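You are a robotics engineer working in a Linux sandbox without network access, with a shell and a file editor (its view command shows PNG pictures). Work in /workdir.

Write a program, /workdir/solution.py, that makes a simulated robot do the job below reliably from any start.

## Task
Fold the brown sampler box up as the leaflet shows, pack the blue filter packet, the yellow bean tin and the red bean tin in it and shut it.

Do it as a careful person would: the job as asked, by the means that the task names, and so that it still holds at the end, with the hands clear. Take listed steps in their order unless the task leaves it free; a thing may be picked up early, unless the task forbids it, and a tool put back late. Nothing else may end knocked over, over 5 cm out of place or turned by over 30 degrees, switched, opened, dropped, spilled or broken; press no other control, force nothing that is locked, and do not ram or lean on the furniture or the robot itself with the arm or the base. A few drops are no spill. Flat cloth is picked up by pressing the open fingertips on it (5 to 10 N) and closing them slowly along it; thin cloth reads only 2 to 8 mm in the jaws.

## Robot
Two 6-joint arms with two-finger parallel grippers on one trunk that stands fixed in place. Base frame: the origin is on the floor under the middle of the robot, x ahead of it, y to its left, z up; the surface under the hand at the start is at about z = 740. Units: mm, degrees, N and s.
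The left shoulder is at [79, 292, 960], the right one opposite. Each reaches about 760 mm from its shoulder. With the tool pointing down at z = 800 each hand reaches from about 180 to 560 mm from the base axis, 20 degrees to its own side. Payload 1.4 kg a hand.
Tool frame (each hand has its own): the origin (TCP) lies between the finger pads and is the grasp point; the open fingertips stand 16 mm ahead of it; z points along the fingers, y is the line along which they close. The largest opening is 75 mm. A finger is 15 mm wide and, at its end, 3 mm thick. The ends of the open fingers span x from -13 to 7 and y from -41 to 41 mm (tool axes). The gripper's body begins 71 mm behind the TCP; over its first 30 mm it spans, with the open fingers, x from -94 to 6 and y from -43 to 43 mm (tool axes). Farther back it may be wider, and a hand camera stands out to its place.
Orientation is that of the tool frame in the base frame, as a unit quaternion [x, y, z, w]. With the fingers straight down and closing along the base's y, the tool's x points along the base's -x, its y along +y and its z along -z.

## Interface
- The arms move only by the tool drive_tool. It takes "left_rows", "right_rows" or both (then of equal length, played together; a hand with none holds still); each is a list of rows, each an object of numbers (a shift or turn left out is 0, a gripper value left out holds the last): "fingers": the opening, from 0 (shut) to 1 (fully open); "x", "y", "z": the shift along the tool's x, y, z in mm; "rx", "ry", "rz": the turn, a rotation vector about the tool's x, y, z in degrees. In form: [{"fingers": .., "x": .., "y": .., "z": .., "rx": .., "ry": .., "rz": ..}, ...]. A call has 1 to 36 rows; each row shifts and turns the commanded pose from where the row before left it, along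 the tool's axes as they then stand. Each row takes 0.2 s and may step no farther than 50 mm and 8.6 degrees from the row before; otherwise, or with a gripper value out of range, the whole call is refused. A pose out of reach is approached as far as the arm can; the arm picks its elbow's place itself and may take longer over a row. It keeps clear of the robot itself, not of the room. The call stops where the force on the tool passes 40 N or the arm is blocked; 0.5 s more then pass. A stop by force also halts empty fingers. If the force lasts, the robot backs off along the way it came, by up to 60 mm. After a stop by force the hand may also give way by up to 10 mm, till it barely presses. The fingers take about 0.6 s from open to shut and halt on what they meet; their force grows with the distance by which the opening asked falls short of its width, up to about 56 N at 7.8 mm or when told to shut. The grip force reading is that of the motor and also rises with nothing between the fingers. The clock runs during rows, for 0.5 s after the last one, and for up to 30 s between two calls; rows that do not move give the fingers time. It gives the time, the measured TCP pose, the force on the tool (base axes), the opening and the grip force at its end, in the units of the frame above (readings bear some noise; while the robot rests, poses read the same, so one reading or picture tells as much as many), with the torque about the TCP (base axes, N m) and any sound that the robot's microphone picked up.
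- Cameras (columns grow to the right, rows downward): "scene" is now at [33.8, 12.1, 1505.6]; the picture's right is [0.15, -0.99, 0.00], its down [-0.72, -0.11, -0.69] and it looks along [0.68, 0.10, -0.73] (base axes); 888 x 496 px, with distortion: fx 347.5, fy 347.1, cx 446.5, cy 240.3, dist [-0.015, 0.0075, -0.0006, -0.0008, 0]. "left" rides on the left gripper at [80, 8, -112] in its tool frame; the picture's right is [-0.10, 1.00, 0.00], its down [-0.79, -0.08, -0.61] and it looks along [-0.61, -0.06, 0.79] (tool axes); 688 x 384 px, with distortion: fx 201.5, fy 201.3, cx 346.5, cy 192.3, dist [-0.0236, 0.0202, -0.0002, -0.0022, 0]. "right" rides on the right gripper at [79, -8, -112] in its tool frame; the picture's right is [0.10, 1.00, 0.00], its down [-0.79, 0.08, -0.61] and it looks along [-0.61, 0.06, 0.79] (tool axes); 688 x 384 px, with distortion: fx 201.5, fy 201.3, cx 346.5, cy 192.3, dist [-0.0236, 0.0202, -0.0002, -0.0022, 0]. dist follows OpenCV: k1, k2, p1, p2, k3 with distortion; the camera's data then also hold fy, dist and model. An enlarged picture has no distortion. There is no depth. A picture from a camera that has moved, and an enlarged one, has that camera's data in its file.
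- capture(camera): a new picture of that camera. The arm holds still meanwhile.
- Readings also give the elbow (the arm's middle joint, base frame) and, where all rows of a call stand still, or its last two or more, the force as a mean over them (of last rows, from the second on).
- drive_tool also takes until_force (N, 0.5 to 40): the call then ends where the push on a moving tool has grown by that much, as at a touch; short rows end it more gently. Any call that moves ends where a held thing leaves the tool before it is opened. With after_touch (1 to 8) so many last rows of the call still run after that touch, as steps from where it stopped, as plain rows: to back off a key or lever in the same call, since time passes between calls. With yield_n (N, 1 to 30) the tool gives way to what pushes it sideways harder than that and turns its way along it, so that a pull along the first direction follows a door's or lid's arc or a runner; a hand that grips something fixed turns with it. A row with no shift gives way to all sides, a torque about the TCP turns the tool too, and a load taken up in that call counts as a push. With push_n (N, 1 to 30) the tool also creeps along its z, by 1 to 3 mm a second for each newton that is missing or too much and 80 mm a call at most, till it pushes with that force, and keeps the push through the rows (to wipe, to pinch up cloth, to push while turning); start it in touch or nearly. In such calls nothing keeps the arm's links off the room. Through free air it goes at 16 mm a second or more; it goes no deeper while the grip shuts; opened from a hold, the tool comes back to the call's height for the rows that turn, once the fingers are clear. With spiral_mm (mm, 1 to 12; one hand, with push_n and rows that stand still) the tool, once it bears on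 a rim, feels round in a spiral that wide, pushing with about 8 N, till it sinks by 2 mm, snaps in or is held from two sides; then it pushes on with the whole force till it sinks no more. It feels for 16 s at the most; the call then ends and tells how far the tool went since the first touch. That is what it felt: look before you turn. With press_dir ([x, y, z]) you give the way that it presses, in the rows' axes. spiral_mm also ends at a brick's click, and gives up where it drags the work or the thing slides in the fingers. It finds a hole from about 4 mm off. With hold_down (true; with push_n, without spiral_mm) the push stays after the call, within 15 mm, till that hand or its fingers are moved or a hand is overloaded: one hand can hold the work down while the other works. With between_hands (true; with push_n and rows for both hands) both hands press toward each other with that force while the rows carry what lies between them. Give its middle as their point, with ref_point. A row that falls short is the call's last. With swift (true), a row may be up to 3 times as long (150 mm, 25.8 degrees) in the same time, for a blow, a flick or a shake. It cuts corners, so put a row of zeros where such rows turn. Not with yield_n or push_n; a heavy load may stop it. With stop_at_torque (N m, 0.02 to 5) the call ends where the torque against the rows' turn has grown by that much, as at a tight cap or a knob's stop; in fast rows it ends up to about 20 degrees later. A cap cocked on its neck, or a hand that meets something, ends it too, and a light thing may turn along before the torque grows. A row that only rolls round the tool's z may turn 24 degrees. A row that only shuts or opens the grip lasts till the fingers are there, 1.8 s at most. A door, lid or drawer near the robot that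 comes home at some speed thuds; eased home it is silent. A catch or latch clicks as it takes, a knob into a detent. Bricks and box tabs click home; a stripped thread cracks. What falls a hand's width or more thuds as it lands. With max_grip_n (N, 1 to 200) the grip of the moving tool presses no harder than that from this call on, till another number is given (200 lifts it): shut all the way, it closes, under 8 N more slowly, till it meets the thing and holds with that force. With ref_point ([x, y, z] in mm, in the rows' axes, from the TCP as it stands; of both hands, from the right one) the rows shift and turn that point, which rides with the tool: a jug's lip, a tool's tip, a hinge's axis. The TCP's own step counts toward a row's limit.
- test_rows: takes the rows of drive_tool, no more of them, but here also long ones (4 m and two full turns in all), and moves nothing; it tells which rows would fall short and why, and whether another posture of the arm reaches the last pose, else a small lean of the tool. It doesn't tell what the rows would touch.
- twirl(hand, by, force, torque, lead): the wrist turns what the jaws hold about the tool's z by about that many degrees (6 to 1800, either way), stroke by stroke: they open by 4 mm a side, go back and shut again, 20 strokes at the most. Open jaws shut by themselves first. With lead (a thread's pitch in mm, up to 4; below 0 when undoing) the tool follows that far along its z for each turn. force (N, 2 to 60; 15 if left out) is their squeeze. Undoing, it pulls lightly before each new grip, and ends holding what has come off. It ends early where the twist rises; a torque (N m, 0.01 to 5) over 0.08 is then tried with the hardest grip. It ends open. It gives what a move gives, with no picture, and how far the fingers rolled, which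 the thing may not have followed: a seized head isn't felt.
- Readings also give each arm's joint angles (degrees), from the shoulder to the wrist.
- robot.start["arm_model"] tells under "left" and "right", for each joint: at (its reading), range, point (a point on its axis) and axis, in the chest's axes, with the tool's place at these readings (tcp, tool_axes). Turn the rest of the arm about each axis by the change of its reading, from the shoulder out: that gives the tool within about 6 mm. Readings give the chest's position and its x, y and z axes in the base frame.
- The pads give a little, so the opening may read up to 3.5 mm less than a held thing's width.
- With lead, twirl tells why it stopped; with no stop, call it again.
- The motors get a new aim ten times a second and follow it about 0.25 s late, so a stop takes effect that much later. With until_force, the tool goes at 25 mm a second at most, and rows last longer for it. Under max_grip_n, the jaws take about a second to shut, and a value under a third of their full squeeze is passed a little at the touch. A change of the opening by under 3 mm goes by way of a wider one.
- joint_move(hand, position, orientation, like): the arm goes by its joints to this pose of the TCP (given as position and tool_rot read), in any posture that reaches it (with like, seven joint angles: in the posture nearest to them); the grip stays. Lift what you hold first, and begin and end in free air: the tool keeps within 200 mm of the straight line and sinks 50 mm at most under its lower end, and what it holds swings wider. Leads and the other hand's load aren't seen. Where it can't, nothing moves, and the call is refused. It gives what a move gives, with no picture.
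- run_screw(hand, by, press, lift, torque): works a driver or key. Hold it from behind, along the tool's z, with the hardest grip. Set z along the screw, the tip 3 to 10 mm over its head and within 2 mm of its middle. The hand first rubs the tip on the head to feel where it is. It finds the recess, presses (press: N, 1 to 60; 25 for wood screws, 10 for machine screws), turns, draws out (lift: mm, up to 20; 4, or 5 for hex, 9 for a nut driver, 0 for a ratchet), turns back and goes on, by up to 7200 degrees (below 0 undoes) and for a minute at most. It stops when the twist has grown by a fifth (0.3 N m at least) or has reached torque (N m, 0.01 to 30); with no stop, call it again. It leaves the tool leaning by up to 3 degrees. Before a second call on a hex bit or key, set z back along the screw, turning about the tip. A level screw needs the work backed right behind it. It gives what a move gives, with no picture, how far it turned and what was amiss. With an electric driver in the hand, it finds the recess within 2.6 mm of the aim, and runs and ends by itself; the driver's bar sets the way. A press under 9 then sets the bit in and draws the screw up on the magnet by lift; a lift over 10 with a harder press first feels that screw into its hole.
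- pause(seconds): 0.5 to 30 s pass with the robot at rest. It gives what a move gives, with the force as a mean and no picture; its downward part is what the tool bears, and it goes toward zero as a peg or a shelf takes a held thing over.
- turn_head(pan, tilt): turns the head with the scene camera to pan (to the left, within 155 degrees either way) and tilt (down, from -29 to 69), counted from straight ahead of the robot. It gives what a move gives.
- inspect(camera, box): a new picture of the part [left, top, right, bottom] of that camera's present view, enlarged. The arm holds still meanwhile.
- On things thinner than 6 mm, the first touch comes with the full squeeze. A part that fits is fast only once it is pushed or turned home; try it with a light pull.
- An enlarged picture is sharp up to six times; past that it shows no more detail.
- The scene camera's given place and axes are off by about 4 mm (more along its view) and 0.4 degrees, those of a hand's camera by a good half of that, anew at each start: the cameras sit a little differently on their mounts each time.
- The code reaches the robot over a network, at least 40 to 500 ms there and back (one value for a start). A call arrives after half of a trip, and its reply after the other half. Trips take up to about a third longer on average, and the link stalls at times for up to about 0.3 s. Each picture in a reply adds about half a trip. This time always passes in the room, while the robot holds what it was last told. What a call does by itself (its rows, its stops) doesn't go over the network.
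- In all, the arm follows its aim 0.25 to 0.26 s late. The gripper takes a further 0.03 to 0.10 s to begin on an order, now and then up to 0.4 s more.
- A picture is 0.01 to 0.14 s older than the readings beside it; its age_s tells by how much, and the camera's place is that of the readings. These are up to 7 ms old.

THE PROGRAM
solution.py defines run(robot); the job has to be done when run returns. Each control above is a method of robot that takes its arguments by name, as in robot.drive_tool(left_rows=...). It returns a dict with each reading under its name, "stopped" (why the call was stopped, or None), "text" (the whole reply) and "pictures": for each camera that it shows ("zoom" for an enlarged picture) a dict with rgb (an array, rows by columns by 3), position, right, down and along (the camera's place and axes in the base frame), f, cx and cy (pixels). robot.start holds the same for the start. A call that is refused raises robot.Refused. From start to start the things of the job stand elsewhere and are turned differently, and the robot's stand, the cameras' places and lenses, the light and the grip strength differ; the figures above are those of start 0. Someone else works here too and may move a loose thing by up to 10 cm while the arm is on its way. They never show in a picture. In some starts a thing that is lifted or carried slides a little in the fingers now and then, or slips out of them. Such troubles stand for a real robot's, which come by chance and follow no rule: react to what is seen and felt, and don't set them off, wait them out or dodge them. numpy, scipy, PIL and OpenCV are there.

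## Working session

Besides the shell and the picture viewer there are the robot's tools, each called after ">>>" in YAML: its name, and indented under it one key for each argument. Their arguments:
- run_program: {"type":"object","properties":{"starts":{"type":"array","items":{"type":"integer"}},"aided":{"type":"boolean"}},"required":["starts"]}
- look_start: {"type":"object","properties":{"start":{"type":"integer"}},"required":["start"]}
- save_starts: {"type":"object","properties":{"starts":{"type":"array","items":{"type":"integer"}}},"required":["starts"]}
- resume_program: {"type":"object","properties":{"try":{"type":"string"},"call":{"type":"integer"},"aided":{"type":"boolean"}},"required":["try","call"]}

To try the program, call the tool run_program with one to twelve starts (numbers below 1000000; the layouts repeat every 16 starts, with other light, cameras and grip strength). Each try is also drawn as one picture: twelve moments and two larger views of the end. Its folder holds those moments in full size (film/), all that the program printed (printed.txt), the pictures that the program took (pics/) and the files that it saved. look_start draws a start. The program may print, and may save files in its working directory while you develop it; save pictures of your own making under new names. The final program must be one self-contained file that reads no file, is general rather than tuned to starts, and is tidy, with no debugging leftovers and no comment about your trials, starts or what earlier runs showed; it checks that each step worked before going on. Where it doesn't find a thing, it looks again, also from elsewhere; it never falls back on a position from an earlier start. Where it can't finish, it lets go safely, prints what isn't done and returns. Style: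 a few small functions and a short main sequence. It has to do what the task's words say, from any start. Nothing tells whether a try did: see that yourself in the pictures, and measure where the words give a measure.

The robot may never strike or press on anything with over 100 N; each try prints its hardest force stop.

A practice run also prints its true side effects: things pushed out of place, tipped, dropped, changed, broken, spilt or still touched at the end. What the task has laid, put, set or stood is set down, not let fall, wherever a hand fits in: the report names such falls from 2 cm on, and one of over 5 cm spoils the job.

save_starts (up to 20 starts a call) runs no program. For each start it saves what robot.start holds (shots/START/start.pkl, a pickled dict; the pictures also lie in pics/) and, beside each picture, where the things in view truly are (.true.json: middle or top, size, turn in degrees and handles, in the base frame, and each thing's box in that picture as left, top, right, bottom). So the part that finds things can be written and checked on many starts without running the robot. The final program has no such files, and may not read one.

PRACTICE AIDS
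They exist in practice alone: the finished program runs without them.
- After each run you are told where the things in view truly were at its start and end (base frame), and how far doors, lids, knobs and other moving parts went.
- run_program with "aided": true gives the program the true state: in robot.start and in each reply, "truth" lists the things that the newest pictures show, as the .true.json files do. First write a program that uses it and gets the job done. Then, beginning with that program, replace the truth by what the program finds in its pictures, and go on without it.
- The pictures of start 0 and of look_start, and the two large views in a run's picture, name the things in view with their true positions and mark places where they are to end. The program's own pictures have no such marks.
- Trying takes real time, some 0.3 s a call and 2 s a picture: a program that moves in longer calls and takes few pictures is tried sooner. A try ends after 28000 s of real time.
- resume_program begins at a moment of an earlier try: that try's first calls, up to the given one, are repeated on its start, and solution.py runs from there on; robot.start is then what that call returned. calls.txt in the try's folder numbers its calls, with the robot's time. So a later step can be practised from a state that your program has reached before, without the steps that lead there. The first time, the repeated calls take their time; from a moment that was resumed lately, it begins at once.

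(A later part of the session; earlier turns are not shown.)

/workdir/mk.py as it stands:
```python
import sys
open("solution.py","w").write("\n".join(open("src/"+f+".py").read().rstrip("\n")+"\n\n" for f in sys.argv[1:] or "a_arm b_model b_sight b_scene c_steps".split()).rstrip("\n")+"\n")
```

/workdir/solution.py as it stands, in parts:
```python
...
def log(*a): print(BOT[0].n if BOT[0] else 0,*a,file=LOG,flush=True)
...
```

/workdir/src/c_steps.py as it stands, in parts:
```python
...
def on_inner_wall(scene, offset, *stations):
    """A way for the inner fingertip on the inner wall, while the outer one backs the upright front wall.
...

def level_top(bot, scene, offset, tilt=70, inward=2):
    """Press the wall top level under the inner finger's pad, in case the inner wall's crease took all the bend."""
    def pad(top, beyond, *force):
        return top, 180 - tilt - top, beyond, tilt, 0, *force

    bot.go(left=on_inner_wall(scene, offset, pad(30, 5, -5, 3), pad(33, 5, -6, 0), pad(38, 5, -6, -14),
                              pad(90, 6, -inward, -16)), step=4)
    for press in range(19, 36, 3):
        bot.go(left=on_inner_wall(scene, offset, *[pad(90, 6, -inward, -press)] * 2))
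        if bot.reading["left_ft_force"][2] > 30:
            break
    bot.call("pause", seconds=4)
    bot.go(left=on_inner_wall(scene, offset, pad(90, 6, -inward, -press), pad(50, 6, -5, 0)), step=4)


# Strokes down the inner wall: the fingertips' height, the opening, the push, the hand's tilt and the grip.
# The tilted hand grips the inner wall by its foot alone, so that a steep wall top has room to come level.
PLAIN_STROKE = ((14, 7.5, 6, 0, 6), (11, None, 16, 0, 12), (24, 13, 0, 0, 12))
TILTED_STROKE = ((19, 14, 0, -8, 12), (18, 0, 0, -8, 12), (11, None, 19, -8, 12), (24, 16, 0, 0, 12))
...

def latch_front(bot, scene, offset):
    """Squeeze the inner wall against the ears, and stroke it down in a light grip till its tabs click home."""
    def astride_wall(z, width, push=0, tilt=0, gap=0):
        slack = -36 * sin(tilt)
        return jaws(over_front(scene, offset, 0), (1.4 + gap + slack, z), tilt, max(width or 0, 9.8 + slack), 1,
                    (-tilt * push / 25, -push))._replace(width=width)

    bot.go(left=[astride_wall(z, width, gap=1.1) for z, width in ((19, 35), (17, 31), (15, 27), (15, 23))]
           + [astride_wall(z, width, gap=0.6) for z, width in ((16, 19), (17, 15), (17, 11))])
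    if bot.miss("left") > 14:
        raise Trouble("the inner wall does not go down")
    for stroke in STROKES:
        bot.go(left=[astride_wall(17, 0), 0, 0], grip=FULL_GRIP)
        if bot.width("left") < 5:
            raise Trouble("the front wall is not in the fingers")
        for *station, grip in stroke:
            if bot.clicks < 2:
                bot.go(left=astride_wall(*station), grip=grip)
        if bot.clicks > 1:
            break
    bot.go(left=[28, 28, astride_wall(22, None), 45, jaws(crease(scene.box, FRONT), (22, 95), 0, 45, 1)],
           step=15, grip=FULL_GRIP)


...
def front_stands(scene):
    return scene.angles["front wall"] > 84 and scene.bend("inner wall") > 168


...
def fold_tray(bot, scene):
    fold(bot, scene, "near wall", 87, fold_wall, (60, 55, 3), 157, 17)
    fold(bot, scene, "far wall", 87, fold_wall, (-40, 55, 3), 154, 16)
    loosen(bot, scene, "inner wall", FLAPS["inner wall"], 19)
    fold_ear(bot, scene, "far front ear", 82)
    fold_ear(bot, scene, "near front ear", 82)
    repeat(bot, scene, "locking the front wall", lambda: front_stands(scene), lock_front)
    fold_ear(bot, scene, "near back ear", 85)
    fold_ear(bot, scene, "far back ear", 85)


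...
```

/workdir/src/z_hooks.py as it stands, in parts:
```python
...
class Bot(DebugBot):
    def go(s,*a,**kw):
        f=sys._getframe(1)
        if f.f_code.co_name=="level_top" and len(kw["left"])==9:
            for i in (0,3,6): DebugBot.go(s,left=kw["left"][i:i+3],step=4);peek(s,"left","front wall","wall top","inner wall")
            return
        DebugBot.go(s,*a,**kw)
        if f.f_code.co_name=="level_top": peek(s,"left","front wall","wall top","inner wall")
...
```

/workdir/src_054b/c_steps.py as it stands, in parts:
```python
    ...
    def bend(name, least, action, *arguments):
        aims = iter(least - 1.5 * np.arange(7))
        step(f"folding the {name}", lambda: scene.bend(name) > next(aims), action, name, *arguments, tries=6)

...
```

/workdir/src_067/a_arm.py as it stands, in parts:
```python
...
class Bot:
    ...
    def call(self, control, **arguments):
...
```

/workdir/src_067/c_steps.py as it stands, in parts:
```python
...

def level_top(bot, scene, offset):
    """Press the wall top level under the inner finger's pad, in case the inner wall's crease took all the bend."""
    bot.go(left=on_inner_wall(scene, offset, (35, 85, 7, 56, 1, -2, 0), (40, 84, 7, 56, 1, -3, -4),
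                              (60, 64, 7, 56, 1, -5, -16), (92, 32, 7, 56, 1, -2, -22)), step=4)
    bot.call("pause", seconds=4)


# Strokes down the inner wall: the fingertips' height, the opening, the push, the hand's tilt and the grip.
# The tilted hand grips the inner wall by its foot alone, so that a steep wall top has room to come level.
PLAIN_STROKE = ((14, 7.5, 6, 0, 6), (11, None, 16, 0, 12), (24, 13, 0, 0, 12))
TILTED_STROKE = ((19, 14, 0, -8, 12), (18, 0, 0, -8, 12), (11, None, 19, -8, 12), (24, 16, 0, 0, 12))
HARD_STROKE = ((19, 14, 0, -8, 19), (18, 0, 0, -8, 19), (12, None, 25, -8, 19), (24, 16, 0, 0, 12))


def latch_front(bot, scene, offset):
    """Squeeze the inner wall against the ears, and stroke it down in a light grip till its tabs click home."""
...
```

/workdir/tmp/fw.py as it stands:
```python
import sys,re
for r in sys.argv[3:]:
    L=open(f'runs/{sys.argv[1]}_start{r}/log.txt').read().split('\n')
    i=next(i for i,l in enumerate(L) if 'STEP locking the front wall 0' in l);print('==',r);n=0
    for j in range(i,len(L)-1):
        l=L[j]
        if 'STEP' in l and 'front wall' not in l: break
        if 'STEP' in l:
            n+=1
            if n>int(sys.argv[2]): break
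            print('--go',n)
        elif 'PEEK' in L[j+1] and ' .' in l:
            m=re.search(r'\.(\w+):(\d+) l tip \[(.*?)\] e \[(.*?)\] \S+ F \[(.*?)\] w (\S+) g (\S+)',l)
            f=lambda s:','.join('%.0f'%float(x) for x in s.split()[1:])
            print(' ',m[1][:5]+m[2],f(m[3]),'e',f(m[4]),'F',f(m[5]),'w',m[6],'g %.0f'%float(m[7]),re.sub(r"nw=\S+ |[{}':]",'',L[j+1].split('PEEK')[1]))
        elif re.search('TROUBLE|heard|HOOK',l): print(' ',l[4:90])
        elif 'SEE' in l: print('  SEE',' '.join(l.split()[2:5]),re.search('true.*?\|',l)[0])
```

```bash
cd /workdir; python3 tmp/fw.py 068 4 2 12 2>/dev/null | grep -v "latch1[27].*w 1[2-9]" | sed 's/fw=[0-9]* //' | cut -c1-90
```

```text
== 2
--go 1
  HOOK bad
  start1 96,56 e 1,1 F 4,2 w 20.1 g 0  F=85 T=10 I=34
  bend_1 76,25 e -1,2 F 1,4 w 37.9 g 1  F=88 T=17 I=118
  latch7 87,16 e -1,2 F -1,3 w 12.1 g 13  F=91 T=47 I=126
  latch12 89,15 e 1,1 F -2,2 w 8.3 g 48  F=91 T=56 I=123
  latch17 87,14 e -1,3 F -2,9 w 8.9 g 7  F=90 T=58 I=120
  latch17 88,7 e 0,-1 F 0,14 w 8.9 g 12  F=90 T=60 I=120
  latch20 90,92 e -0,-4 F 1,0 w 45.1 g 0  F=52 T=32 I=71
  SEE F=50 T=46 I=59 true F 52 T 32 I 71 |
--go 2
  raise5 82,56 e -1,2 F 3,1 w 34.2 g 0  F=88 T=32 I=71
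  HOOK level (70, 2)
  level5 85,53 e -2,12 F 10,5 w 31.0 g 0  F 90.7, T 32.2, I 70.9
  level5 86,38 e -1,-3 F 1,9 w 31.9 g 5  F 89.1, T 44.3, I 72.8
  level5 86,29 e 0,-1 F 1,16 w 42.5 g 10  F 84.0, T 57.1, I 77.8
  level8 86,28 e 1,-1 F 3,18 w 42.5 g 10  F 84.0, T 57.1, I 77.7
  level8 86,28 e 1,-2 F 4,19 w 42.5 g 10  F 84.2, T 57.7, I 77.6
  level8 86,28 e 0,-2 F 5,24 w 43.1 g 11  F 84.1, T 57.8, I 77.2
  level8 86,26 e 1,-3 F 3,25 w 43.0 g 12  F 84.0, T 58.4, I 76.2
  level8 87,23 e 1,-6 F 1,26 w 43.0 g 12  F 84.0, T 60.1, I 74.3
  level8 86,24 e 1,-6 F 0,30 w 43.3 g 13  F 83.8, T 63.6, I 69.0
  level12 86,33 e -0,-2 F 6,-4 w 38.6 g 7  F 83.5, T 47.5, I 70.1
  catch3 73,19 e -4,1 F 3,2 w 33.8 g 1  F=86 T=46 I=100
  latch7 82,14 e -6,-0 F -5,0 w 9.9 g 7  F=90 T=56 I=120
  latch12 83,13 e -5,-1 F -5,0 w 8.3 g 56  F=90 T=58 I=122
  latch17 83,12 e -5,1 F 1,8 w 9.0 g 10  F=90 T=60 I=120
  latch17 83,8 e -5,-0 F -2,15 w 9.5 g 12  F=90 T=61 I=119
  latch17 82,19 e -4,-2 F -3,-4 w 11.2 g 2  F=90 T=52 I=118
  latch12 83,20 e -5,6 F -5,8 w 8.5 g 45  F=90 T=57 I=122
  latch17 86,16 e -5,2 F 3,3 w 10.6 g 13  F=90 T=59 I=121
  latch17 86,4 e -4,-4 F -3,14 w 11.5 g 10  F=90 T=60 I=119
  latch20 90,92 e -2,-3 F 0,-1 w 45.5 g 0  F=52 T=37 I=71
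  SEE F=51 T=49 I=59 true F 52 T 37 I 71 |
--go 3
  raise5 82,56 e -1,2 F 4,2 w 33.7 g 1  F=89 T=37 I=71
  HOOK level (66, 4)
  level5 85,54 e -2,11 F 13,7 w 23.8 g 0  F 90.9, T 36.8, I 70.9
  level5 86,40 e -2,-2 F 1,10 w 27.9 g 4  F 89.4, T 48.1, I 72.0
  level5 85,32 e -1,-0 F 4,15 w 35.7 g 12  F 88.7, T 64.3, I 74.1
  level8 85,32 e -0,-0 F 2,17 w 35.6 g 11  F 88.5, T 64.9, I 74.1
  level8 86,31 e 0,-1 F 2,19 w 35.4 g 10  F 87.9, T 66.9, I 74.1
  level8 86,31 e 0,-2 F 3,22 w 35.4 g 10  F 87.7, T 69.9, I 74.1
  level8 86,29 e 1,-4 F 1,24 w 35.8 g 10  F 87.2, T 78.4, I 67.4
  level8 86,26 e 1,-6 F -1,24 w 35.4 g 12  F 87.2, T 81.0, I 63.3
  level8 86,25 e 1,-7 F 0,27 w 35.9 g 14  F 87.3, T 83.6, I 59.4
  level12 86,37 e -0,-1 F 3,-3 w 31.2 g 5  F 85.4, T 61.2, I 62.4
  catch3 79,16 e 1,-0 F 3,2 w 30.4 g 0  F=87 T=60 I=92
  latch7 88,13 e 0,-1 F 0,0 w 11.6 g 1  F=90 T=69 I=111
  latch12 88,14 e 0,-1 F -4,1 w 8.7 g 58  F=90 T=70 I=110
  latch17 88,12 e 0,1 F 2,8 w 9.2 g 6  F=90 T=70 I=110
  latch17 88,8 e -0,-1 F 1,16 w 9.3 g 12  F=90 T=72 I=108
  latch12 88,22 e 0,8 F -3,11 w 8.7 g 58  F=90 T=71 I=109
  latch17 90,16 e -0,2 F -2,3 w 11.4 g 9  F=90 T=69 I=111
  latch20 91,93 e 0,-2 F -1,-1 w 45.4 g 0  F=52 T=49 I=70
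  SEE F=53 T=50 I=67 true F 52 T 49 I 70 |
--go 4
  raise5 81,58 e -2,3 F 4,3 w 34.0 g 0  F=90 T=48 I=70
  HOOK level (70, 6)
  level5 85,55 e -2,14 F 14,10 w 30.8 g 0  F 90.8, T 48.5, I 70.5
  level5 87,36 e -0,-4 F 1,11 w 31.8 g 4  F 87.1, T 68.5, I 70.5
  level5 84,28 e -1,-2 F 3,15 w 42.9 g 14  F 85.5, T 73.3, I 62.8
  level8 85,27 e -0,-3 F 3,18 w 42.9 g 13  F 85.4, T 73.8, I 60.8
  level8 85,26 e -0,-3 F 3,18 w 42.8 g 13  F 85.2, T 74.8, I 58.0
  level8 85,26 e -0,-3 F 6,23 w 42.9 g 13  F 85.1, T 75.1, I 57.2
  level8 85,26 e -0,-3 F 3,24 w 42.9 g 13  F 85.1, T 75.2, I 56.8
  level8 86,22 e 0,-7 F 2,26 w 42.9 g 12  F 85.0, T 75.5, I 55.8
  level8 86,22 e 1,-7 F 1,26 w 42.7 g 13  F 85.0, T 76.3, I 54.5
  level12 87,34 e 0,-2 F 4,-3 w 38.2 g 2  F 83.0, T 56.3, I 61.1
  catch3 78,15 e -5,1 F 3,1 w 27.5 g 1  F=88 T=61 I=94
  latch7 84,14 e -4,-1 F -4,-3 w 13.9 g 4  F=90 T=68 I=108
  latch12 86,14 e -2,-1 F -4,0 w 9.0 g 47  F=90 T=69 I=111
  latch17 84,15 e -4,3 F 0,10 w 9.4 g 9  F=90 T=69 I=111
  latch17 85,8 e -3,-1 F 0,13 w 9.3 g 10  F=90 T=71 I=109
  latch12 85,19 e -3,4 F -1,5 w 8.5 g 34  F=90 T=68 I=112
  latch17 86,18 e -4,4 F -2,5 w 11.6 g 8  F=90 T=68 I=112
  latch20 89,94 e -2,-1 F -2,-1 w 44.9 g 0  F=52 T=48 I=70
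  SEE F=53 T=47 I=71 true F 52 T 48 I 70 |
== 12
--go 1
  HOOK bad
  start1 97,56 e 2,1 F 2,3 w 20.1 g 0  F=85 T=8 I=29
  bend_1 75,23 e -2,1 F 3,3 w 37.8 g 1  F=88 T=16 I=121
  latch7 86,16 e -2,2 F -2,3 w 12.0 g 14  F=91 T=45 I=127
  latch12 88,15 e 0,1 F -4,2 w 8.1 g 60  F=91 T=55 I=124
  latch17 87,16 e -1,4 F 3,12 w 9.5 g 8  F=90 T=56 I=122
  latch17 86,7 e -2,-2 F 0,13 w 9.5 g 8  F=90 T=58 I=121
  latch20 90,92 e -2,-3 F -1,-1 w 45.5 g 0  F=52 T=30 I=72
  SEE F=50 T=45 I=59 true F 52 T 30 I 72 |
--go 2
  raise5 82,57 e -1,3 F 3,2 w 34.1 g 0  F=87 T=30 I=72
  HOOK level (66, 4)
  level5 84,57 e -3,14 F 10,7 w 23.7 g 0  F 90.7, T 30.1, I 71.6
  level5 86,38 e -1,-3 F 2,10 w 27.6 g 5  F 85.9, T 45.5, I 77.7
  level5 87,31 e 1,-1 F 2,14 w 35.6 g 6  F 79.5, T 44.2, I 82.2
  level8 86,31 e 1,-1 F 3,18 w 35.6 g 7  F 79.5, T 45.2, I 81.1
  level8 87,30 e 1,-3 F 3,21 w 35.8 g 9  F 79.4, T 46.9, I 79.2
  level8 87,29 e 2,-3 F 1,20 w 36.0 g 10  F 79.3, T 48.3, I 77.3
  level8 87,29 e 1,-3 F 1,24 w 36.0 g 11  F 79.2, T 49.0, I 76.6
  level8 87,25 e 2,-7 F 1,25 w 36.3 g 11  F 79.2, T 49.7, I 75.8
  level8 87,25 e 2,-8 F -1,27 w 36.4 g 12  F 79.3, T 50.2, I 75.2
  level12 88,34 e 2,-5 F 2,-6 w 32.2 g 11  F 78.2, T 37.2, I 87.9
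  catch3 72,19 e -5,0 F 3,2 w 34.3 g 0  F=87 T=40 I=106
  latch7 81,13 e -7,-2 F -6,-4 w 10.2 g 15  F=90 T=54 I=123
  latch12 82,12 e -6,-2 F -6,0 w 8.4 g 60  F=91 T=56 I=123
  latch17 81,13 e -7,2 F -4,7 w 9.7 g 8  F=90 T=58 I=121
  latch17 82,7 e -6,-1 F -2,13 w 9.8 g 9  F=90 T=60 I=120
  latch12 82,16 e -6,2 F -6,1 w 8.5 g 59  F=91 T=56 I=123
  latch17 84,15 e -7,1 F -2,3 w 10.7 g 10  F=90 T=58 I=122
  latch17 85,7 e -6,-0 F -4,19 w 11.0 g 12  F=90 T=60 I=120
  latch20 91,94 e 0,-1 F -1,-2 w 45.3 g 0  F=52 T=33 I=72
  SEE F=50 T=44 I=62 true F 52 T 33 I 72 |
--go 3
  raise5 82,56 e -1,2 F 3,1 w 34.3 g 1  F=87 T=33 I=72
  HOOK level (70, 6)
  level5 84,55 e -4,14 F 7,5 w 29.9 g 0  F 90.5, T 32.7, I 71.7
  level5 86,37 e -1,-3 F 1,12 w 30.8 g 5  F 85.2, T 46.6, I 74.7
  level5 85,27 e 0,-2 F 4,13 w 41.4 g 5  F 76.4, T 41.8, I 81.5
  level8 85,27 e -0,-2 F 3,16 w 41.9 g 7  F 76.5, T 41.9, I 81.5
  level8 85,26 e 0,-3 F 4,18 w 42.1 g 10  F 76.6, T 42.8, I 80.6
  level8 85,25 e -0,-4 F 4,23 w 42.4 g 9  F 76.6, T 43.9, I 79.4
  level8 85,26 e 0,-4 F 2,25 w 42.4 g 11  F 76.5, T 44.8, I 78.4
  level8 86,23 e 0,-6 F 0,23 w 42.7 g 12  F 76.5, T 45.1, I 78.0
  level8 86,21 e 0,-8 F 1,27 w 42.7 g 13  F 76.6, T 45.7, I 77.5
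  level12 87,30 e 1,-6 F -1,-8 w 38.9 g 11  F 76.0, T 38.1, I 85.0
  catch3 75,18 e -3,0 F 3,2 w 34.6 g 1  F=87 T=32 I=113
  latch7 88,13 e -0,-1 F -3,0 w 11.2 g 9  F=90 T=50 I=123
  latch12 89,13 e 1,-1 F -3,-1 w 8.1 g 48  F=91 T=56 I=123
  latch17 89,12 e 1,1 F 4,7 w 9.4 g 8  F=90 T=57 I=121
  latch17 88,5 e 0,-3 F 0,13 w 9.3 g 7  F=90 T=59 I=120
  latch12 90,16 e 2,2 F -1,4 w 8.3 g 58  F=91 T=56 I=124
  latch20 90,93 e -1,-2 F 0,-2 w 44.8 g 0  F=52 T=31 I=72
  SEE F=50 T=46 I=59 true F 52 T 31 I 72 |
--go 4
  raise5 82,56 e -1,2 F 3,2 w 34.1 g 1  F=87 T=31 I=72
  HOOK level (70, 2)
  level5 84,52 e -3,12 F 4,6 w 31.2 g 0  F 90.4, T 31.2, I 71.9
  level5 88,36 e 0,-4 F 2,10 w 32.0 g 4  F 83.1, T 46.0, I 77.0
  level5 86,27 e 1,-2 F 2,13 w 41.8 g 6  F 76.1, T 41.7, I 81.3
  level8 86,27 e 1,-2 F 1,17 w 41.8 g 7  F 76.2, T 41.8, I 81.3
  level8 87,26 e 1,-3 F 2,19 w 42.4 g 9  F 76.2, T 42.0, I 81.2
  level8 87,26 e 2,-3 F 0,21 w 42.2 g 10  F 76.2, T 42.4, I 80.8
  level8 87,25 e 2,-4 F -2,26 w 42.5 g 11  F 76.1, T 42.9, I 80.1
  level8 88,22 e 2,-7 F -1,23 w 43.0 g 12  F 76.1, T 43.1, I 80.0
  level8 88,22 e 2,-7 F 0,29 w 42.9 g 14  F 76.2, T 43.4, I 79.6
  level12 87,32 e 1,-3 F 1,-3 w 37.8 g 3  F 75.1, T 37.8, I 84.5
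  catch3 73,19 e -5,1 F 3,2 w 33.9 g 1  F=87 T=33 I=112
  latch7 85,13 e -3,-1 F 3,0 w 11.7 g 6  F=90 T=50 I=124
  latch12 86,13 e -2,-1 F 0,0 w 8.3 g 55  F=91 T=56 I=123
  latch17 84,14 e -4,3 F -1,10 w 9.2 g 8  F=90 T=58 I=121
  latch17 84,10 e -4,2 F 0,18 w 9.2 g 12  F=90 T=59 I=120
  latch12 86,15 e -2,1 F -2,2 w 7.7 g 59  F=91 T=56 I=124
  latch17 88,8 e -3,1 F -3,23 w 11.6 g 15  F=90 T=59 I=121
  latch20 90,92 e -1,-3 F -2,-3 w 45.5 g 0  F=52 T=31 I=72
  SEE F=50 T=46 I=60 true F 52 T 31 I 72 |
```

```bash
cd /workdir && python3 tmp/fw.py 068 4 13 1 2>/dev/null | grep -v "latch1[27].*w 1[3-9]" | sed 's/fw=[0-9]* //' | cut -c1-90
```

```text
== 13
--go 1
  HOOK bad
  start1 97,54 e 2,-1 F 4,3 w 20.2 g 0  F=87 T=8 I=22
  bend_1 73,24 e -4,2 F -4,2 w 39.1 g 4  F=86 T=70 I=68
  latch7 88,15 e -0,1 F -3,2 w 11.0 g 2  F=90 T=68 I=109
  latch12 88,14 e -0,1 F -1,2 w 8.6 g 35  F=90 T=69 I=111
  latch17 88,16 e -0,5 F 2,12 w 8.6 g 35  F=90 T=69 I=111
  latch17 88,15 e -0,8 F 2,27 w 8.6 g 36  F=90 T=69 I=111
  latch20 90,93 e -1,-2 F -2,-1 w 45.1 g 0  F=52 T=39 I=65
  SEE F=51 T=44 I=59 true F 52 T 39 I 65 |
--go 2
  raise5 81,57 e -2,3 F 4,1 w 33.9 g 0  F=89 T=39 I=65
  HOOK level (70, 2)
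  level5 84,53 e -3,13 F 6,3 w 30.7 g 0  F 90.5, T 38.6, I 64.8
  level5 88,34 e 1,-5 F 2,12 w 32.0 g 4  F 82.8, T 62.0, I 66.7
  level5 86,26 e 1,-3 F 3,14 w 42.1 g 6  F 77.1, T 53.2, I 69.2
  level8 87,24 e 2,-4 F 2,16 w 42.6 g 7  F 77.2, T 53.6, I 68.9
  level8 87,24 e 2,-4 F 3,20 w 43.0 g 9  F 77.2, T 55.0, I 67.2
  level8 87,24 e 1,-4 F 0,20 w 42.9 g 10  F 77.2, T 55.5, I 66.7
  level8 87,23 e 2,-6 F 0,24 w 43.5 g 12  F 77.2, T 56.5, I 65.6
  level8 87,21 e 2,-8 F -2,24 w 43.4 g 12  F 77.3, T 56.8, I 65.3
  level8 88,20 e 2,-8 F -1,30 w 43.9 g 13  F 77.3, T 57.2, I 64.8
  level12 88,29 e 1,-6 F 2,-6 w 37.8 g 4  F 76.2, T 50.5, I 71.6
  catch3 77,18 e 0,0 F 2,3 w 35.0 g 4  F=86 T=56 I=90
  latch7 86,12 e -2,-2 F -2,0 w 11.3 g 2  F=90 T=67 I=110
  latch12 87,12 e -1,-2 F -3,-1 w 8.5 g 42  F=90 T=68 I=112
  latch17 85,14 e -3,3 F -2,10 w 9.3 g 8  F=90 T=68 I=112
  latch17 86,6 e -2,-1 F -1,15 w 9.3 g 10  F=90 T=71 I=109
  latch17 86,17 e -1,-4 F -3,-5 w 12.4 g 2  F=90 T=64 I=110
  latch12 87,17 e -1,4 F -1,5 w 8.2 g 53  F=90 T=66 I=114
  latch17 88,15 e -2,1 F -3,2 w 12.6 g 2  F=90 T=66 I=113
  latch17 88,15 e -2,1 F -1,3 w 11.1 g 18  F=90 T=67 I=113
  latch17 91,11 e 0,4 F -3,28 w 11.8 g 20  F=90 T=70 I=110
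  latch20 92,93 e 1,-2 F 2,-2 w 44.5 g 0  F=90 T=70 I=109
  SEE F=90 T=81 I=99 true F 90 T 70 I 109 |
  SEE F=51 T=48 I=57 true F 52 T 39 I 67 |
--go 3
  raise5 81,56 e -2,3 F 3,1 w 34.1 g 0  F=88 T=38 I=67
  HOOK level (66, 4)
  level5 84,55 e -3,12 F 10,8 w 23.8 g 0  F 90.6, T 38.5, I 66.9
  level5 88,36 e 0,-5 F 1,11 w 27.5 g 4  F 83.3, T 62.0, I 69.2
  level5 87,30 e 1,-2 F 3,15 w 35.3 g 6  F 79.5, T 54.6, I 70.3
  level8 86,29 e 1,-3 F 3,16 w 35.7 g 7  F 79.7, T 55.5, I 69.5
  level8 87,28 e 1,-4 F 4,18 w 35.9 g 8  F 79.8, T 56.5, I 68.4
  level8 86,28 e 1,-4 F 1,21 w 36.1 g 9  F 79.7, T 57.7, I 67.0
  level8 86,28 e 1,-4 F -1,23 w 36.6 g 11  F 79.7, T 58.7, I 65.6
  level8 87,24 e 1,-8 F 1,24 w 36.5 g 12  F 79.8, T 59.1, I 65.3
  level8 87,24 e 2,-8 F -3,25 w 36.6 g 12  F 79.8, T 59.7, I 64.7
  level12 87,32 e 1,-6 F 2,-5 w 33.0 g 11  F 79.2, T 51.6, I 73.4
  catch3 72,19 e -5,1 F 3,2 w 34.0 g 0  F=87 T=55 I=93
  latch7 80,13 e -8,-0 F -4,-4 w 10.9 g 1  F=90 T=64 I=113
  latch12 82,13 e -6,-1 F -1,1 w 8.3 g 46  F=90 T=65 I=115
  latch17 80,14 e -8,3 F -4,8 w 9.3 g 9  F=90 T=65 I=115
  latch17 80,10 e -8,2 F -2,17 w 9.8 g 11  F=90 T=66 I=114
  latch17 80,19 e -6,-2 F -4,-4 w 10.7 g 2  F=90 T=62 I=115
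  latch12 80,22 e -8,8 F -4,10 w 8.7 g 25  F=90 T=65 I=115
  latch17 83,17 e -8,3 F 3,5 w 10.5 g 10  F=90 T=67 I=113
  latch17 84,6 e -7,-0 F -3,20 w 11.1 g 14  F=90 T=71 I=109
  latch20 89,94 e -2,-1 F -2,-2 w 44.8 g 0  F=52 T=39 I=68
  SEE F=52 T=46 I=61 true F 52 T 39 I 68 |
--go 4
  raise5 81,57 e -2,3 F 3,2 w 34.0 g 0  F=88 T=39 I=68
  HOOK level (70, 6)
  level5 84,53 e -3,14 F 6,4 w 30.6 g 0  F 90.5, T 38.6, I 68.2
  level5 88,34 e 0,-5 F 2,12 w 32.1 g 4  F 83.0, T 61.0, I 69.4
  level5 86,26 e 0,-2 F 3,14 w 42.1 g 6  F 77.0, T 50.6, I 72.1
  level8 85,26 e -0,-3 F 3,15 w 42.1 g 7  F 77.1, T 50.8, I 72.1
  level8 85,25 e -0,-4 F 2,20 w 42.6 g 8  F 77.2, T 52.5, I 70.1
  level8 86,24 e 0,-4 F -1,21 w 42.6 g 10  F 77.2, T 53.6, I 68.9
  level8 86,24 e 0,-5 F 2,22 w 43.2 g 10  F 77.2, T 54.1, I 68.4
  level8 86,22 e 0,-6 F 0,24 w 43.2 g 12  F 77.3, T 54.7, I 67.7
  level8 86,20 e 1,-9 F 0,25 w 43.1 g 12  F 77.4, T 54.9, I 67.6
  level12 88,29 e 1,-6 F 0,-6 w 38.7 g 7  F 76.6, T 47.8, I 74.9
  catch3 77,17 e -2,1 F 4,3 w 34.2 g 1  F=87 T=54 I=93
  latch7 86,13 e -2,-1 F -4,-2 w 10.7 g 1  F=90 T=64 I=113
  latch12 86,13 e -2,-0 F -4,1 w 8.4 g 37  F=90 T=65 I=115
  latch17 87,12 e -1,1 F 2,7 w 8.4 g 37  F=90 T=65 I=115
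  latch17 86,13 e -2,6 F 1,24 w 8.4 g 37  F=90 T=65 I=115
  latch17 86,16 e -1,-4 F -3,-6 w 12.9 g 3  F=90 T=62 I=112
  latch12 88,16 e -0,2 F -1,3 w 8.1 g 53  F=90 T=65 I=115
  latch17 89,16 e -2,2 F 0,5 w 11.1 g 18  F=90 T=66 I=114
  latch17 92,12 e 1,5 F -2,27 w 11.4 g 19  F=90 T=70 I=110
  latch20 91,92 e -0,-3 F -1,-2 w 45.1 g 0  F=52 T=39 I=68
  SEE F=52 T=43 I=64 true F 52 T 39 I 68 |
== 1
--go 1
  HOOK bad
  start1 97,55 e 2,-0 F 2,2 w 20.0 g 0  F=88 T=7 I=25
  bend_1 74,22 e -2,0 F -1,2 w 37.6 g 0  F=88 T=19 I=122
  latch7 87,16 e -1,2 F -1,3 w 12.3 g 9  F=90 T=48 I=124
  latch12 88,16 e 0,1 F 1,2 w 8.5 g 39  F=91 T=56 I=123
  latch17 87,16 e -1,5 F 3,12 w 8.5 g 40  F=90 T=58 I=122
  latch17 87,18 e -1,9 F -1,29 w 8.5 g 39  F=90 T=58 I=121
  latch20 90,92 e -1,-3 F 2,-2 w 45.0 g 0  F=52 T=29 I=70
  SEE F=50 T=46 I=54 true F 52 T 29 I 70 |
--go 2
  raise5 80,57 e -3,3 F 3,2 w 34.1 g 1  F=90 T=29 I=70
  HOOK level (70, 2)
  level5 85,58 e -3,18 F 13,10 w 30.9 g 0  F 91.0, T 29.2, I 70.4
  level5 86,39 e -2,-1 F 4,14 w 31.7 g 4  F 88.9, T 37.7, I 75.0
  level5 85,29 e -1,0 F 4,17 w 43.3 g 10  F 83.7, T 49.4, I 78.2
  level8 85,29 e -0,-0 F 2,18 w 43.3 g 11  F 83.6, T 49.5, I 77.9
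  level8 85,29 e -0,-1 F 2,20 w 43.1 g 11  F 83.6, T 49.8, I 77.8
  level8 85,28 e 0,-1 F 4,25 w 43.1 g 10  F 83.5, T 49.9, I 77.8
  level8 86,26 e 0,-3 F 3,25 w 43.2 g 11  F 83.3, T 51.1, I 76.2
  level8 86,24 e 1,-6 F 1,27 w 43.3 g 12  F 83.3, T 53.2, I 74.9
  level8 86,24 e 0,-5 F 0,28 w 43.5 g 14  F 83.2, T 55.8, I 72.5
  level12 86,34 e 0,-2 F 4,-3 w 38.2 g 5  F 81.7, T 42.3, I 76.5
  catch3 76,21 e -1,0 F 3,-1 w 37.9 g 1  F=86 T=41 I=101
  latch7 86,14 e -2,-0 F -4,0 w 11.2 g 6  F=90 T=53 I=122
  latch12 88,14 e -0,-0 F -1,0 w 8.1 g 58  F=91 T=56 I=123
  latch17 87,13 e -1,2 F 1,6 w 9.3 g 7  F=90 T=59 I=120
  latch17 86,11 e -2,2 F -1,17 w 9.3 g 11  F=90 T=60 I=120
  latch12 87,17 e -1,2 F -2,3 w 8.5 g 32  F=91 T=57 I=122
  latch17 88,17 e -3,3 F -2,4 w 11.9 g 10  F=90 T=56 I=122
  latch17 90,7 e -0,-0 F -4,19 w 12.8 g 13  F=90 T=60 I=120
  latch20 89,92 e -2,-2 F 0,-3 w 44.7 g 0  F=52 T=33 I=71
  SEE F=51 T=44 I=60 true F 52 T 33 I 71 |
--go 3
  raise5 82,56 e -1,1 F 3,3 w 34.1 g 0  F=88 T=33 I=71
  HOOK level (66, 4)
  level5 85,55 e -2,12 F 11,10 w 23.6 g 0  F 90.7, T 32.9, I 70.6
  level5 86,41 e -2,-1 F 2,14 w 27.6 g 5  F 88.9, T 42.7, I 74.7
  level5 84,35 e -2,2 F 2,16 w 35.0 g 8  F 90.4, T 56.4, I 76.6
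  level8 84,34 e -1,1 F 3,19 w 34.9 g 8  F 90.5, T 56.6, I 76.6
  level8 84,33 e -1,0 F 4,22 w 34.9 g 8  F 90.4, T 56.9, I 76.6
  level8 84,33 e -1,1 F 1,24 w 35.2 g 9  F 89.9, T 59.3, I 76.6
  level8 85,31 e -0,-1 F 1,24 w 35.5 g 10  F 89.6, T 63.7, I 76.6
  level8 86,26 e 1,-6 F 0,24 w 35.6 g 10  F 88.2, T 84.4, I 69.2
  level8 86,25 e 0,-7 F -2,27 w 35.5 g 12  F 88.6, T 91.2, I 64.5
  level12 85,37 e -1,-2 F 3,-3 w 31.3 g 6  F 86.6, T 73.0, I 59.5
  catch3 78,18 e 1,-0 F 4,1 w 33.9 g 1  F=87 T=63 I=86
  latch7 88,12 e -0,-3 F 2,0 w 13.0 g 4  F=90 T=69 I=105
  latch12 88,13 e 0,-2 F 1,1 w 8.5 g 43  F=90 T=71 I=110
  latch17 88,13 e 0,1 F 3,9 w 8.5 g 42  F=90 T=71 I=109
  latch17 86,15 e -2,6 F 1,26 w 8.5 g 43  F=90 T=71 I=109
  latch12 88,13 e 0,-1 F -3,1 w 8.7 g 58  F=90 T=70 I=110
  latch17 89,14 e -2,-0 F 2,1 w 12.0 g 9  F=90 T=70 I=110
  latch20 91,91 e 0,-4 F 0,-2 w 44.5 g 0  F=90 T=77 I=102
  SEE F=90 T=80 I=99 true F 90 T 77 I 102 |
    TEXT ['heard: click, click']
  SEE F=90 T=80 I=99 true F 90 T 88 I 91 |
```

```bash
cd /workdir && python3 - <<'E'
p='src/c_steps.py';s=open(p).read()
old=s[s.index('def level_top'):s.index('# Strokes down the inner wall')]
new='''def level_top(bot, scene, offset):
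    """Press the wall top level under the inner finger's pad, in case the inner wall's crease took all the bend."""
    def pad(top, press, gap=-3.5):
        return top, 116 - top, 10 - top / 18, 64, gap, -4, -press

    bot.go(left=on_inner_wall(scene, offset, pad(33, 2, 1), pad(33, 6), pad(38, 15), pad(90, 18)), step=4)
    for press in range(22, 41, 3):
        bot.go(left=on_inner_wall(scene, offset, pad(90, press - 3), pad(90, press)))
        if bot.reading["left_ft_force"][2] > 31:
            break
    bot.call("pause", seconds=6)
    bot.go(left=on_inner_wall(scene, offset, pad(90, press), pad(50, 0, 0)), step=4)


'''
s=s.replace(old,new)
s=s.replace('lambda: front_stands(scene), lock_front)','lambda: front_stands(scene), lock_front, tries=6)')
open(p,'w').write(s)
E
python3 tmp/fw.py 068 4 3 4 5 6 9 10 14 2>/dev/null | grep -v "latch1[27].*w 1[3-9]\|level8\|start1\|HOOK" | sed 's/fw=[0-9]* //' | cut -c1-90
```

```text
== 3
--go 1
  bend_1 74,23 e -2,1 F -1,4 w 37.7 g 0  F=87 T=77 I=62
  latch7 84,16 e -4,2 F -1,4 w 13.8 g 25  F=90 T=72 I=100
  latch12 87,16 e -1,2 F -1,4 w 8.5 g 43  F=90 T=67 I=113
  latch17 86,15 e -2,4 F 0,9 w 9.5 g 5  F=90 T=78 I=102
    TEXT ['heard: click, click']
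  latch17 85,9 e -3,1 F -1,17 w 9.5 g 11  F=90 T=82 I=98
  latch20 91,92 e -0,-3 F -1,-3 w 45.3 g 0  F=90 T=81 I=98
  SEE F=90 T=81 I=100 true F 90 T 81 I 98 |
== 4
--go 1
  bend_1 75,26 e -2,3 F 0,4 w 37.4 g 1  F=89 T=85 I=49
  latch7 83,21 e -5,5 F 0,7 w 16.2 g 53  F=90 T=76 I=92
  latch12 88,18 e -0,2 F 2,2 w 8.6 g 54  F=90 T=75 I=106
    TEXT ['heard: click, click']
  latch17 87,16 e -1,3 F -1,7 w 9.7 g 6  F=90 T=80 I=100
  latch20 92,92 e 1,-3 F 0,-3 w 45.2 g 0  F=90 T=80 I=99
  SEE F=90 T=80 I=100 true F 90 T 80 I 99 |
== 5
--go 1
  bend_1 74,26 e -3,3 F 1,4 w 37.3 g 0  F=89 T=69 I=66
  latch7 88,17 e -0,2 F -2,0 w 14.2 g 3  F=90 T=69 I=111
  latch12 88,16 e 0,1 F 0,5 w 8.7 g 55  F=90 T=70 I=110
  latch17 87,18 e -1,5 F -1,12 w 9.0 g 9  F=90 T=72 I=109
  latch17 88,9 e -0,0 F -1,16 w 9.5 g 10  F=90 T=79 I=102
  latch20 92,94 e 0,-2 F 0,-2 w 44.9 g 0  F=90 T=76 I=104
  SEE F=90 T=82 I=99 true F 90 T 76 I 104 |
    TEXT ['heard: click, click']
  SEE F=90 T=82 I=99 true F 90 T 87 I 93 |
== 6
--go 1
  bend_1 74,24 e -2,3 F 0,4 w 37.2 g 2  F=89 T=76 I=59
  latch7 84,19 e -4,5 F -2,6 w 13.6 g 20  F=90 T=73 I=99
  latch12 86,18 e -2,4 F 0,5 w 8.5 g 52  F=90 T=67 I=113
  latch17 86,16 e -2,5 F 0,10 w 9.3 g 6  F=90 T=79 I=102
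    TEXT ['heard: click, click']
  latch17 86,8 e -2,0 F 0,16 w 9.3 g 10  F=90 T=82 I=99
  latch20 92,92 e 0,-3 F 0,-1 w 45.3 g 0  F=90 T=81 I=98
  SEE F=90 T=80 I=99 true F 90 T 81 I 98 |
== 9
--go 1
  bend_1 74,26 e -3,2 F 3,2 w 37.6 g 2  F=88 T=87 I=48
  latch7 86,19 e -2,2 F 3,2 w 10.5 g 1  F=90 T=70 I=108
  latch12 86,20 e -2,3 F -3,3 w 8.5 g 57  F=90 T=75 I=105
    TEXT ['heard: click, click']
  latch17 86,16 e -2,2 F -1,7 w 9.5 g 6  F=90 T=81 I=100
  latch20 91,93 e 0,-2 F -1,-2 w 45.4 g 0  F=90 T=80 I=99
  SEE F=89 T=88 I=98 true F 90 T 80 I 99 |
== 10
--go 1
  bend_1 73,26 e -4,4 F 2,5 w 37.3 g 1  F=90 T=98 I=32
  latch7 87,18 e -1,4 F 1,5 w 9.2 g 18  F=90 T=72 I=108
  latch12 87,19 e -1,5 F -2,7 w 8.6 g 57  F=90 T=72 I=108
    TEXT ['heard: click, click']
  latch17 87,14 e -1,2 F 0,8 w 9.4 g 7  F=90 T=81 I=99
  latch20 91,93 e -0,-2 F 1,-2 w 45.7 g 0  F=90 T=81 I=98
  SEE F=90 T=82 I=99 true F 90 T 81 I 98 |
== 14
--go 1
  bend_1 74,25 e -3,3 F -1,3 w 37.5 g 1  F=90 T=90 I=43
  latch7 84,19 e -4,4 F 3,6 w 14.5 g 28  F=90 T=73 I=97
  latch12 86,19 e -2,4 F -2,5 w 8.3 g 50  F=90 T=71 I=109
    TEXT ['heard: click, click']
  latch17 87,14 e -1,2 F 1,7 w 9.5 g 5  F=90 T=81 I=99
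  latch20 91,93 e -0,-2 F -1,-3 w 45.5 g 0  F=90 T=80 I=99
  SEE F=90 T=80 I=99 true F 90 T 80 I 99 |
```

```bash
cd /workdir && python3 - <<'E'
p='src/c_steps.py';s=open(p).read()
old=s[s.index('PLAIN_STROKE = '):s.index('\n\ndef latch_front')]
new='''STROKES = (((14, 7.5, 6, 0, 6), (11, None, 16, 0, 12), (24, 13, 0, 0, 12)),
           ((19, 14, 0, -8, 12), (18, 0, 0, -8, 12), (11, None, 19, -8, 12), (24, 16, 0, 0, 12)),
           ((20, 13, 0, 0, 9), (34, None, 0, 0, 9), (30, 7.5, 6, 0, 9), (10, None, 15, 0, 9), (24, 13, 0, 0, 12)))
'''
s=s.replace(old,new)
open(p,'w').write(s)
E
python3 mk.py a_arm b_model b_sight b_scene c_steps z_debug && python3 mock.py 9 | tail -3; grep -c . tmp/mock/log.txt; grep "level_top\|raise_front_again" tmp/mock/log.txt | cut -c1-150; python3 mk.py && python3 -m pyflakes solution.py; awk 'length>120' solution.py | wc -l; wc -l solution.py; grep -c "log(" solution.py; cp solution.py solution_clean_069.py; cp -r src src_069
```

```text
START 9
  t 1002 calls 535
   ('', 'clamp') wrists 388 joint 3 (J4) tipped 0 minx 187
546
285    .raise_front_again:5 l tip [-0.2 78.4 60.6] e [-0.2 -4.5  4.7] 1.4 F [0 0 0] w 34.0 g 0
286    .level_top:5 l tip [-16.2 100.8  -6.6] e [-16.2  18.2 -42.9] 10.5 F [0 0 0] w 30.599999999999998 g 0
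287    .level_top:7 l tip [-20.8 106.5 -16.6] e [-20.8  23.9 -52.9] 13.1 F [0 0 0] w 30.599999999999998 g 0
288    .level_top:7 l tip [-24.6 111.  -23.9] e [-24.6  28.4 -60.2] 15.1 F [0 0 0] w 30.599999999999998 g 0
289    .level_top:7 l tip [-28.7 115.7 -31.1] e [-28.7  33.1 -67.4] 17.1 F [0 0 0] w 30.599999999999998 g 0
290    .level_top:7 l tip [-33.  120.5 -38. ] e [-33.   37.9 -74.4] 19.1 F [0 0 0] w 30.599999999999998 g 0
291    .level_top:7 l tip [-37.6 125.5 -44.8] e [-37.6  42.9 -81.2] 21.1 F [0 0 0] w 30.599999999999998 g 0
292    .level_top:7 l tip [-42.4 130.7 -51.4] e [-42.4  48.1 -87.8] 23.1 F [0 0 0] w 30.599999999999998 g 0
293    .level_top:7 l tip [-47.5 136.1 -57.8] e [-47.5  53.5 -94.1] 25.1 F [0 0 0] w 30.599999999999998 g 0
295    .level_top:11 l tip [-1.2 82.3 44. ] e [-1.2 -3.4  4.1] 1.2 F [0 0 0] w 30.599999999999998 g 0
0
1765 solution.py
2
python3.13: No module named pyflakes
```

```bash
cd /workdir && sed -i 's/range(22, 41, 3)/range(22, 38, 3)/' src/c_steps.py && python3 mk.py && grep -n "log(\|print(\|open(" solution.py; python3 -c "import solution"; cp solution.py solution_clean_069.py; cp src/*.py src_069/
```

```text
557:        red, green, blue = np.moveaxis(np.log(smooth + 8), 2, 0)
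559:        self.light = np.log(smooth.mean(2) + 20)
1764:        print(f"Not done: {failure}, and all that comes after it")
```

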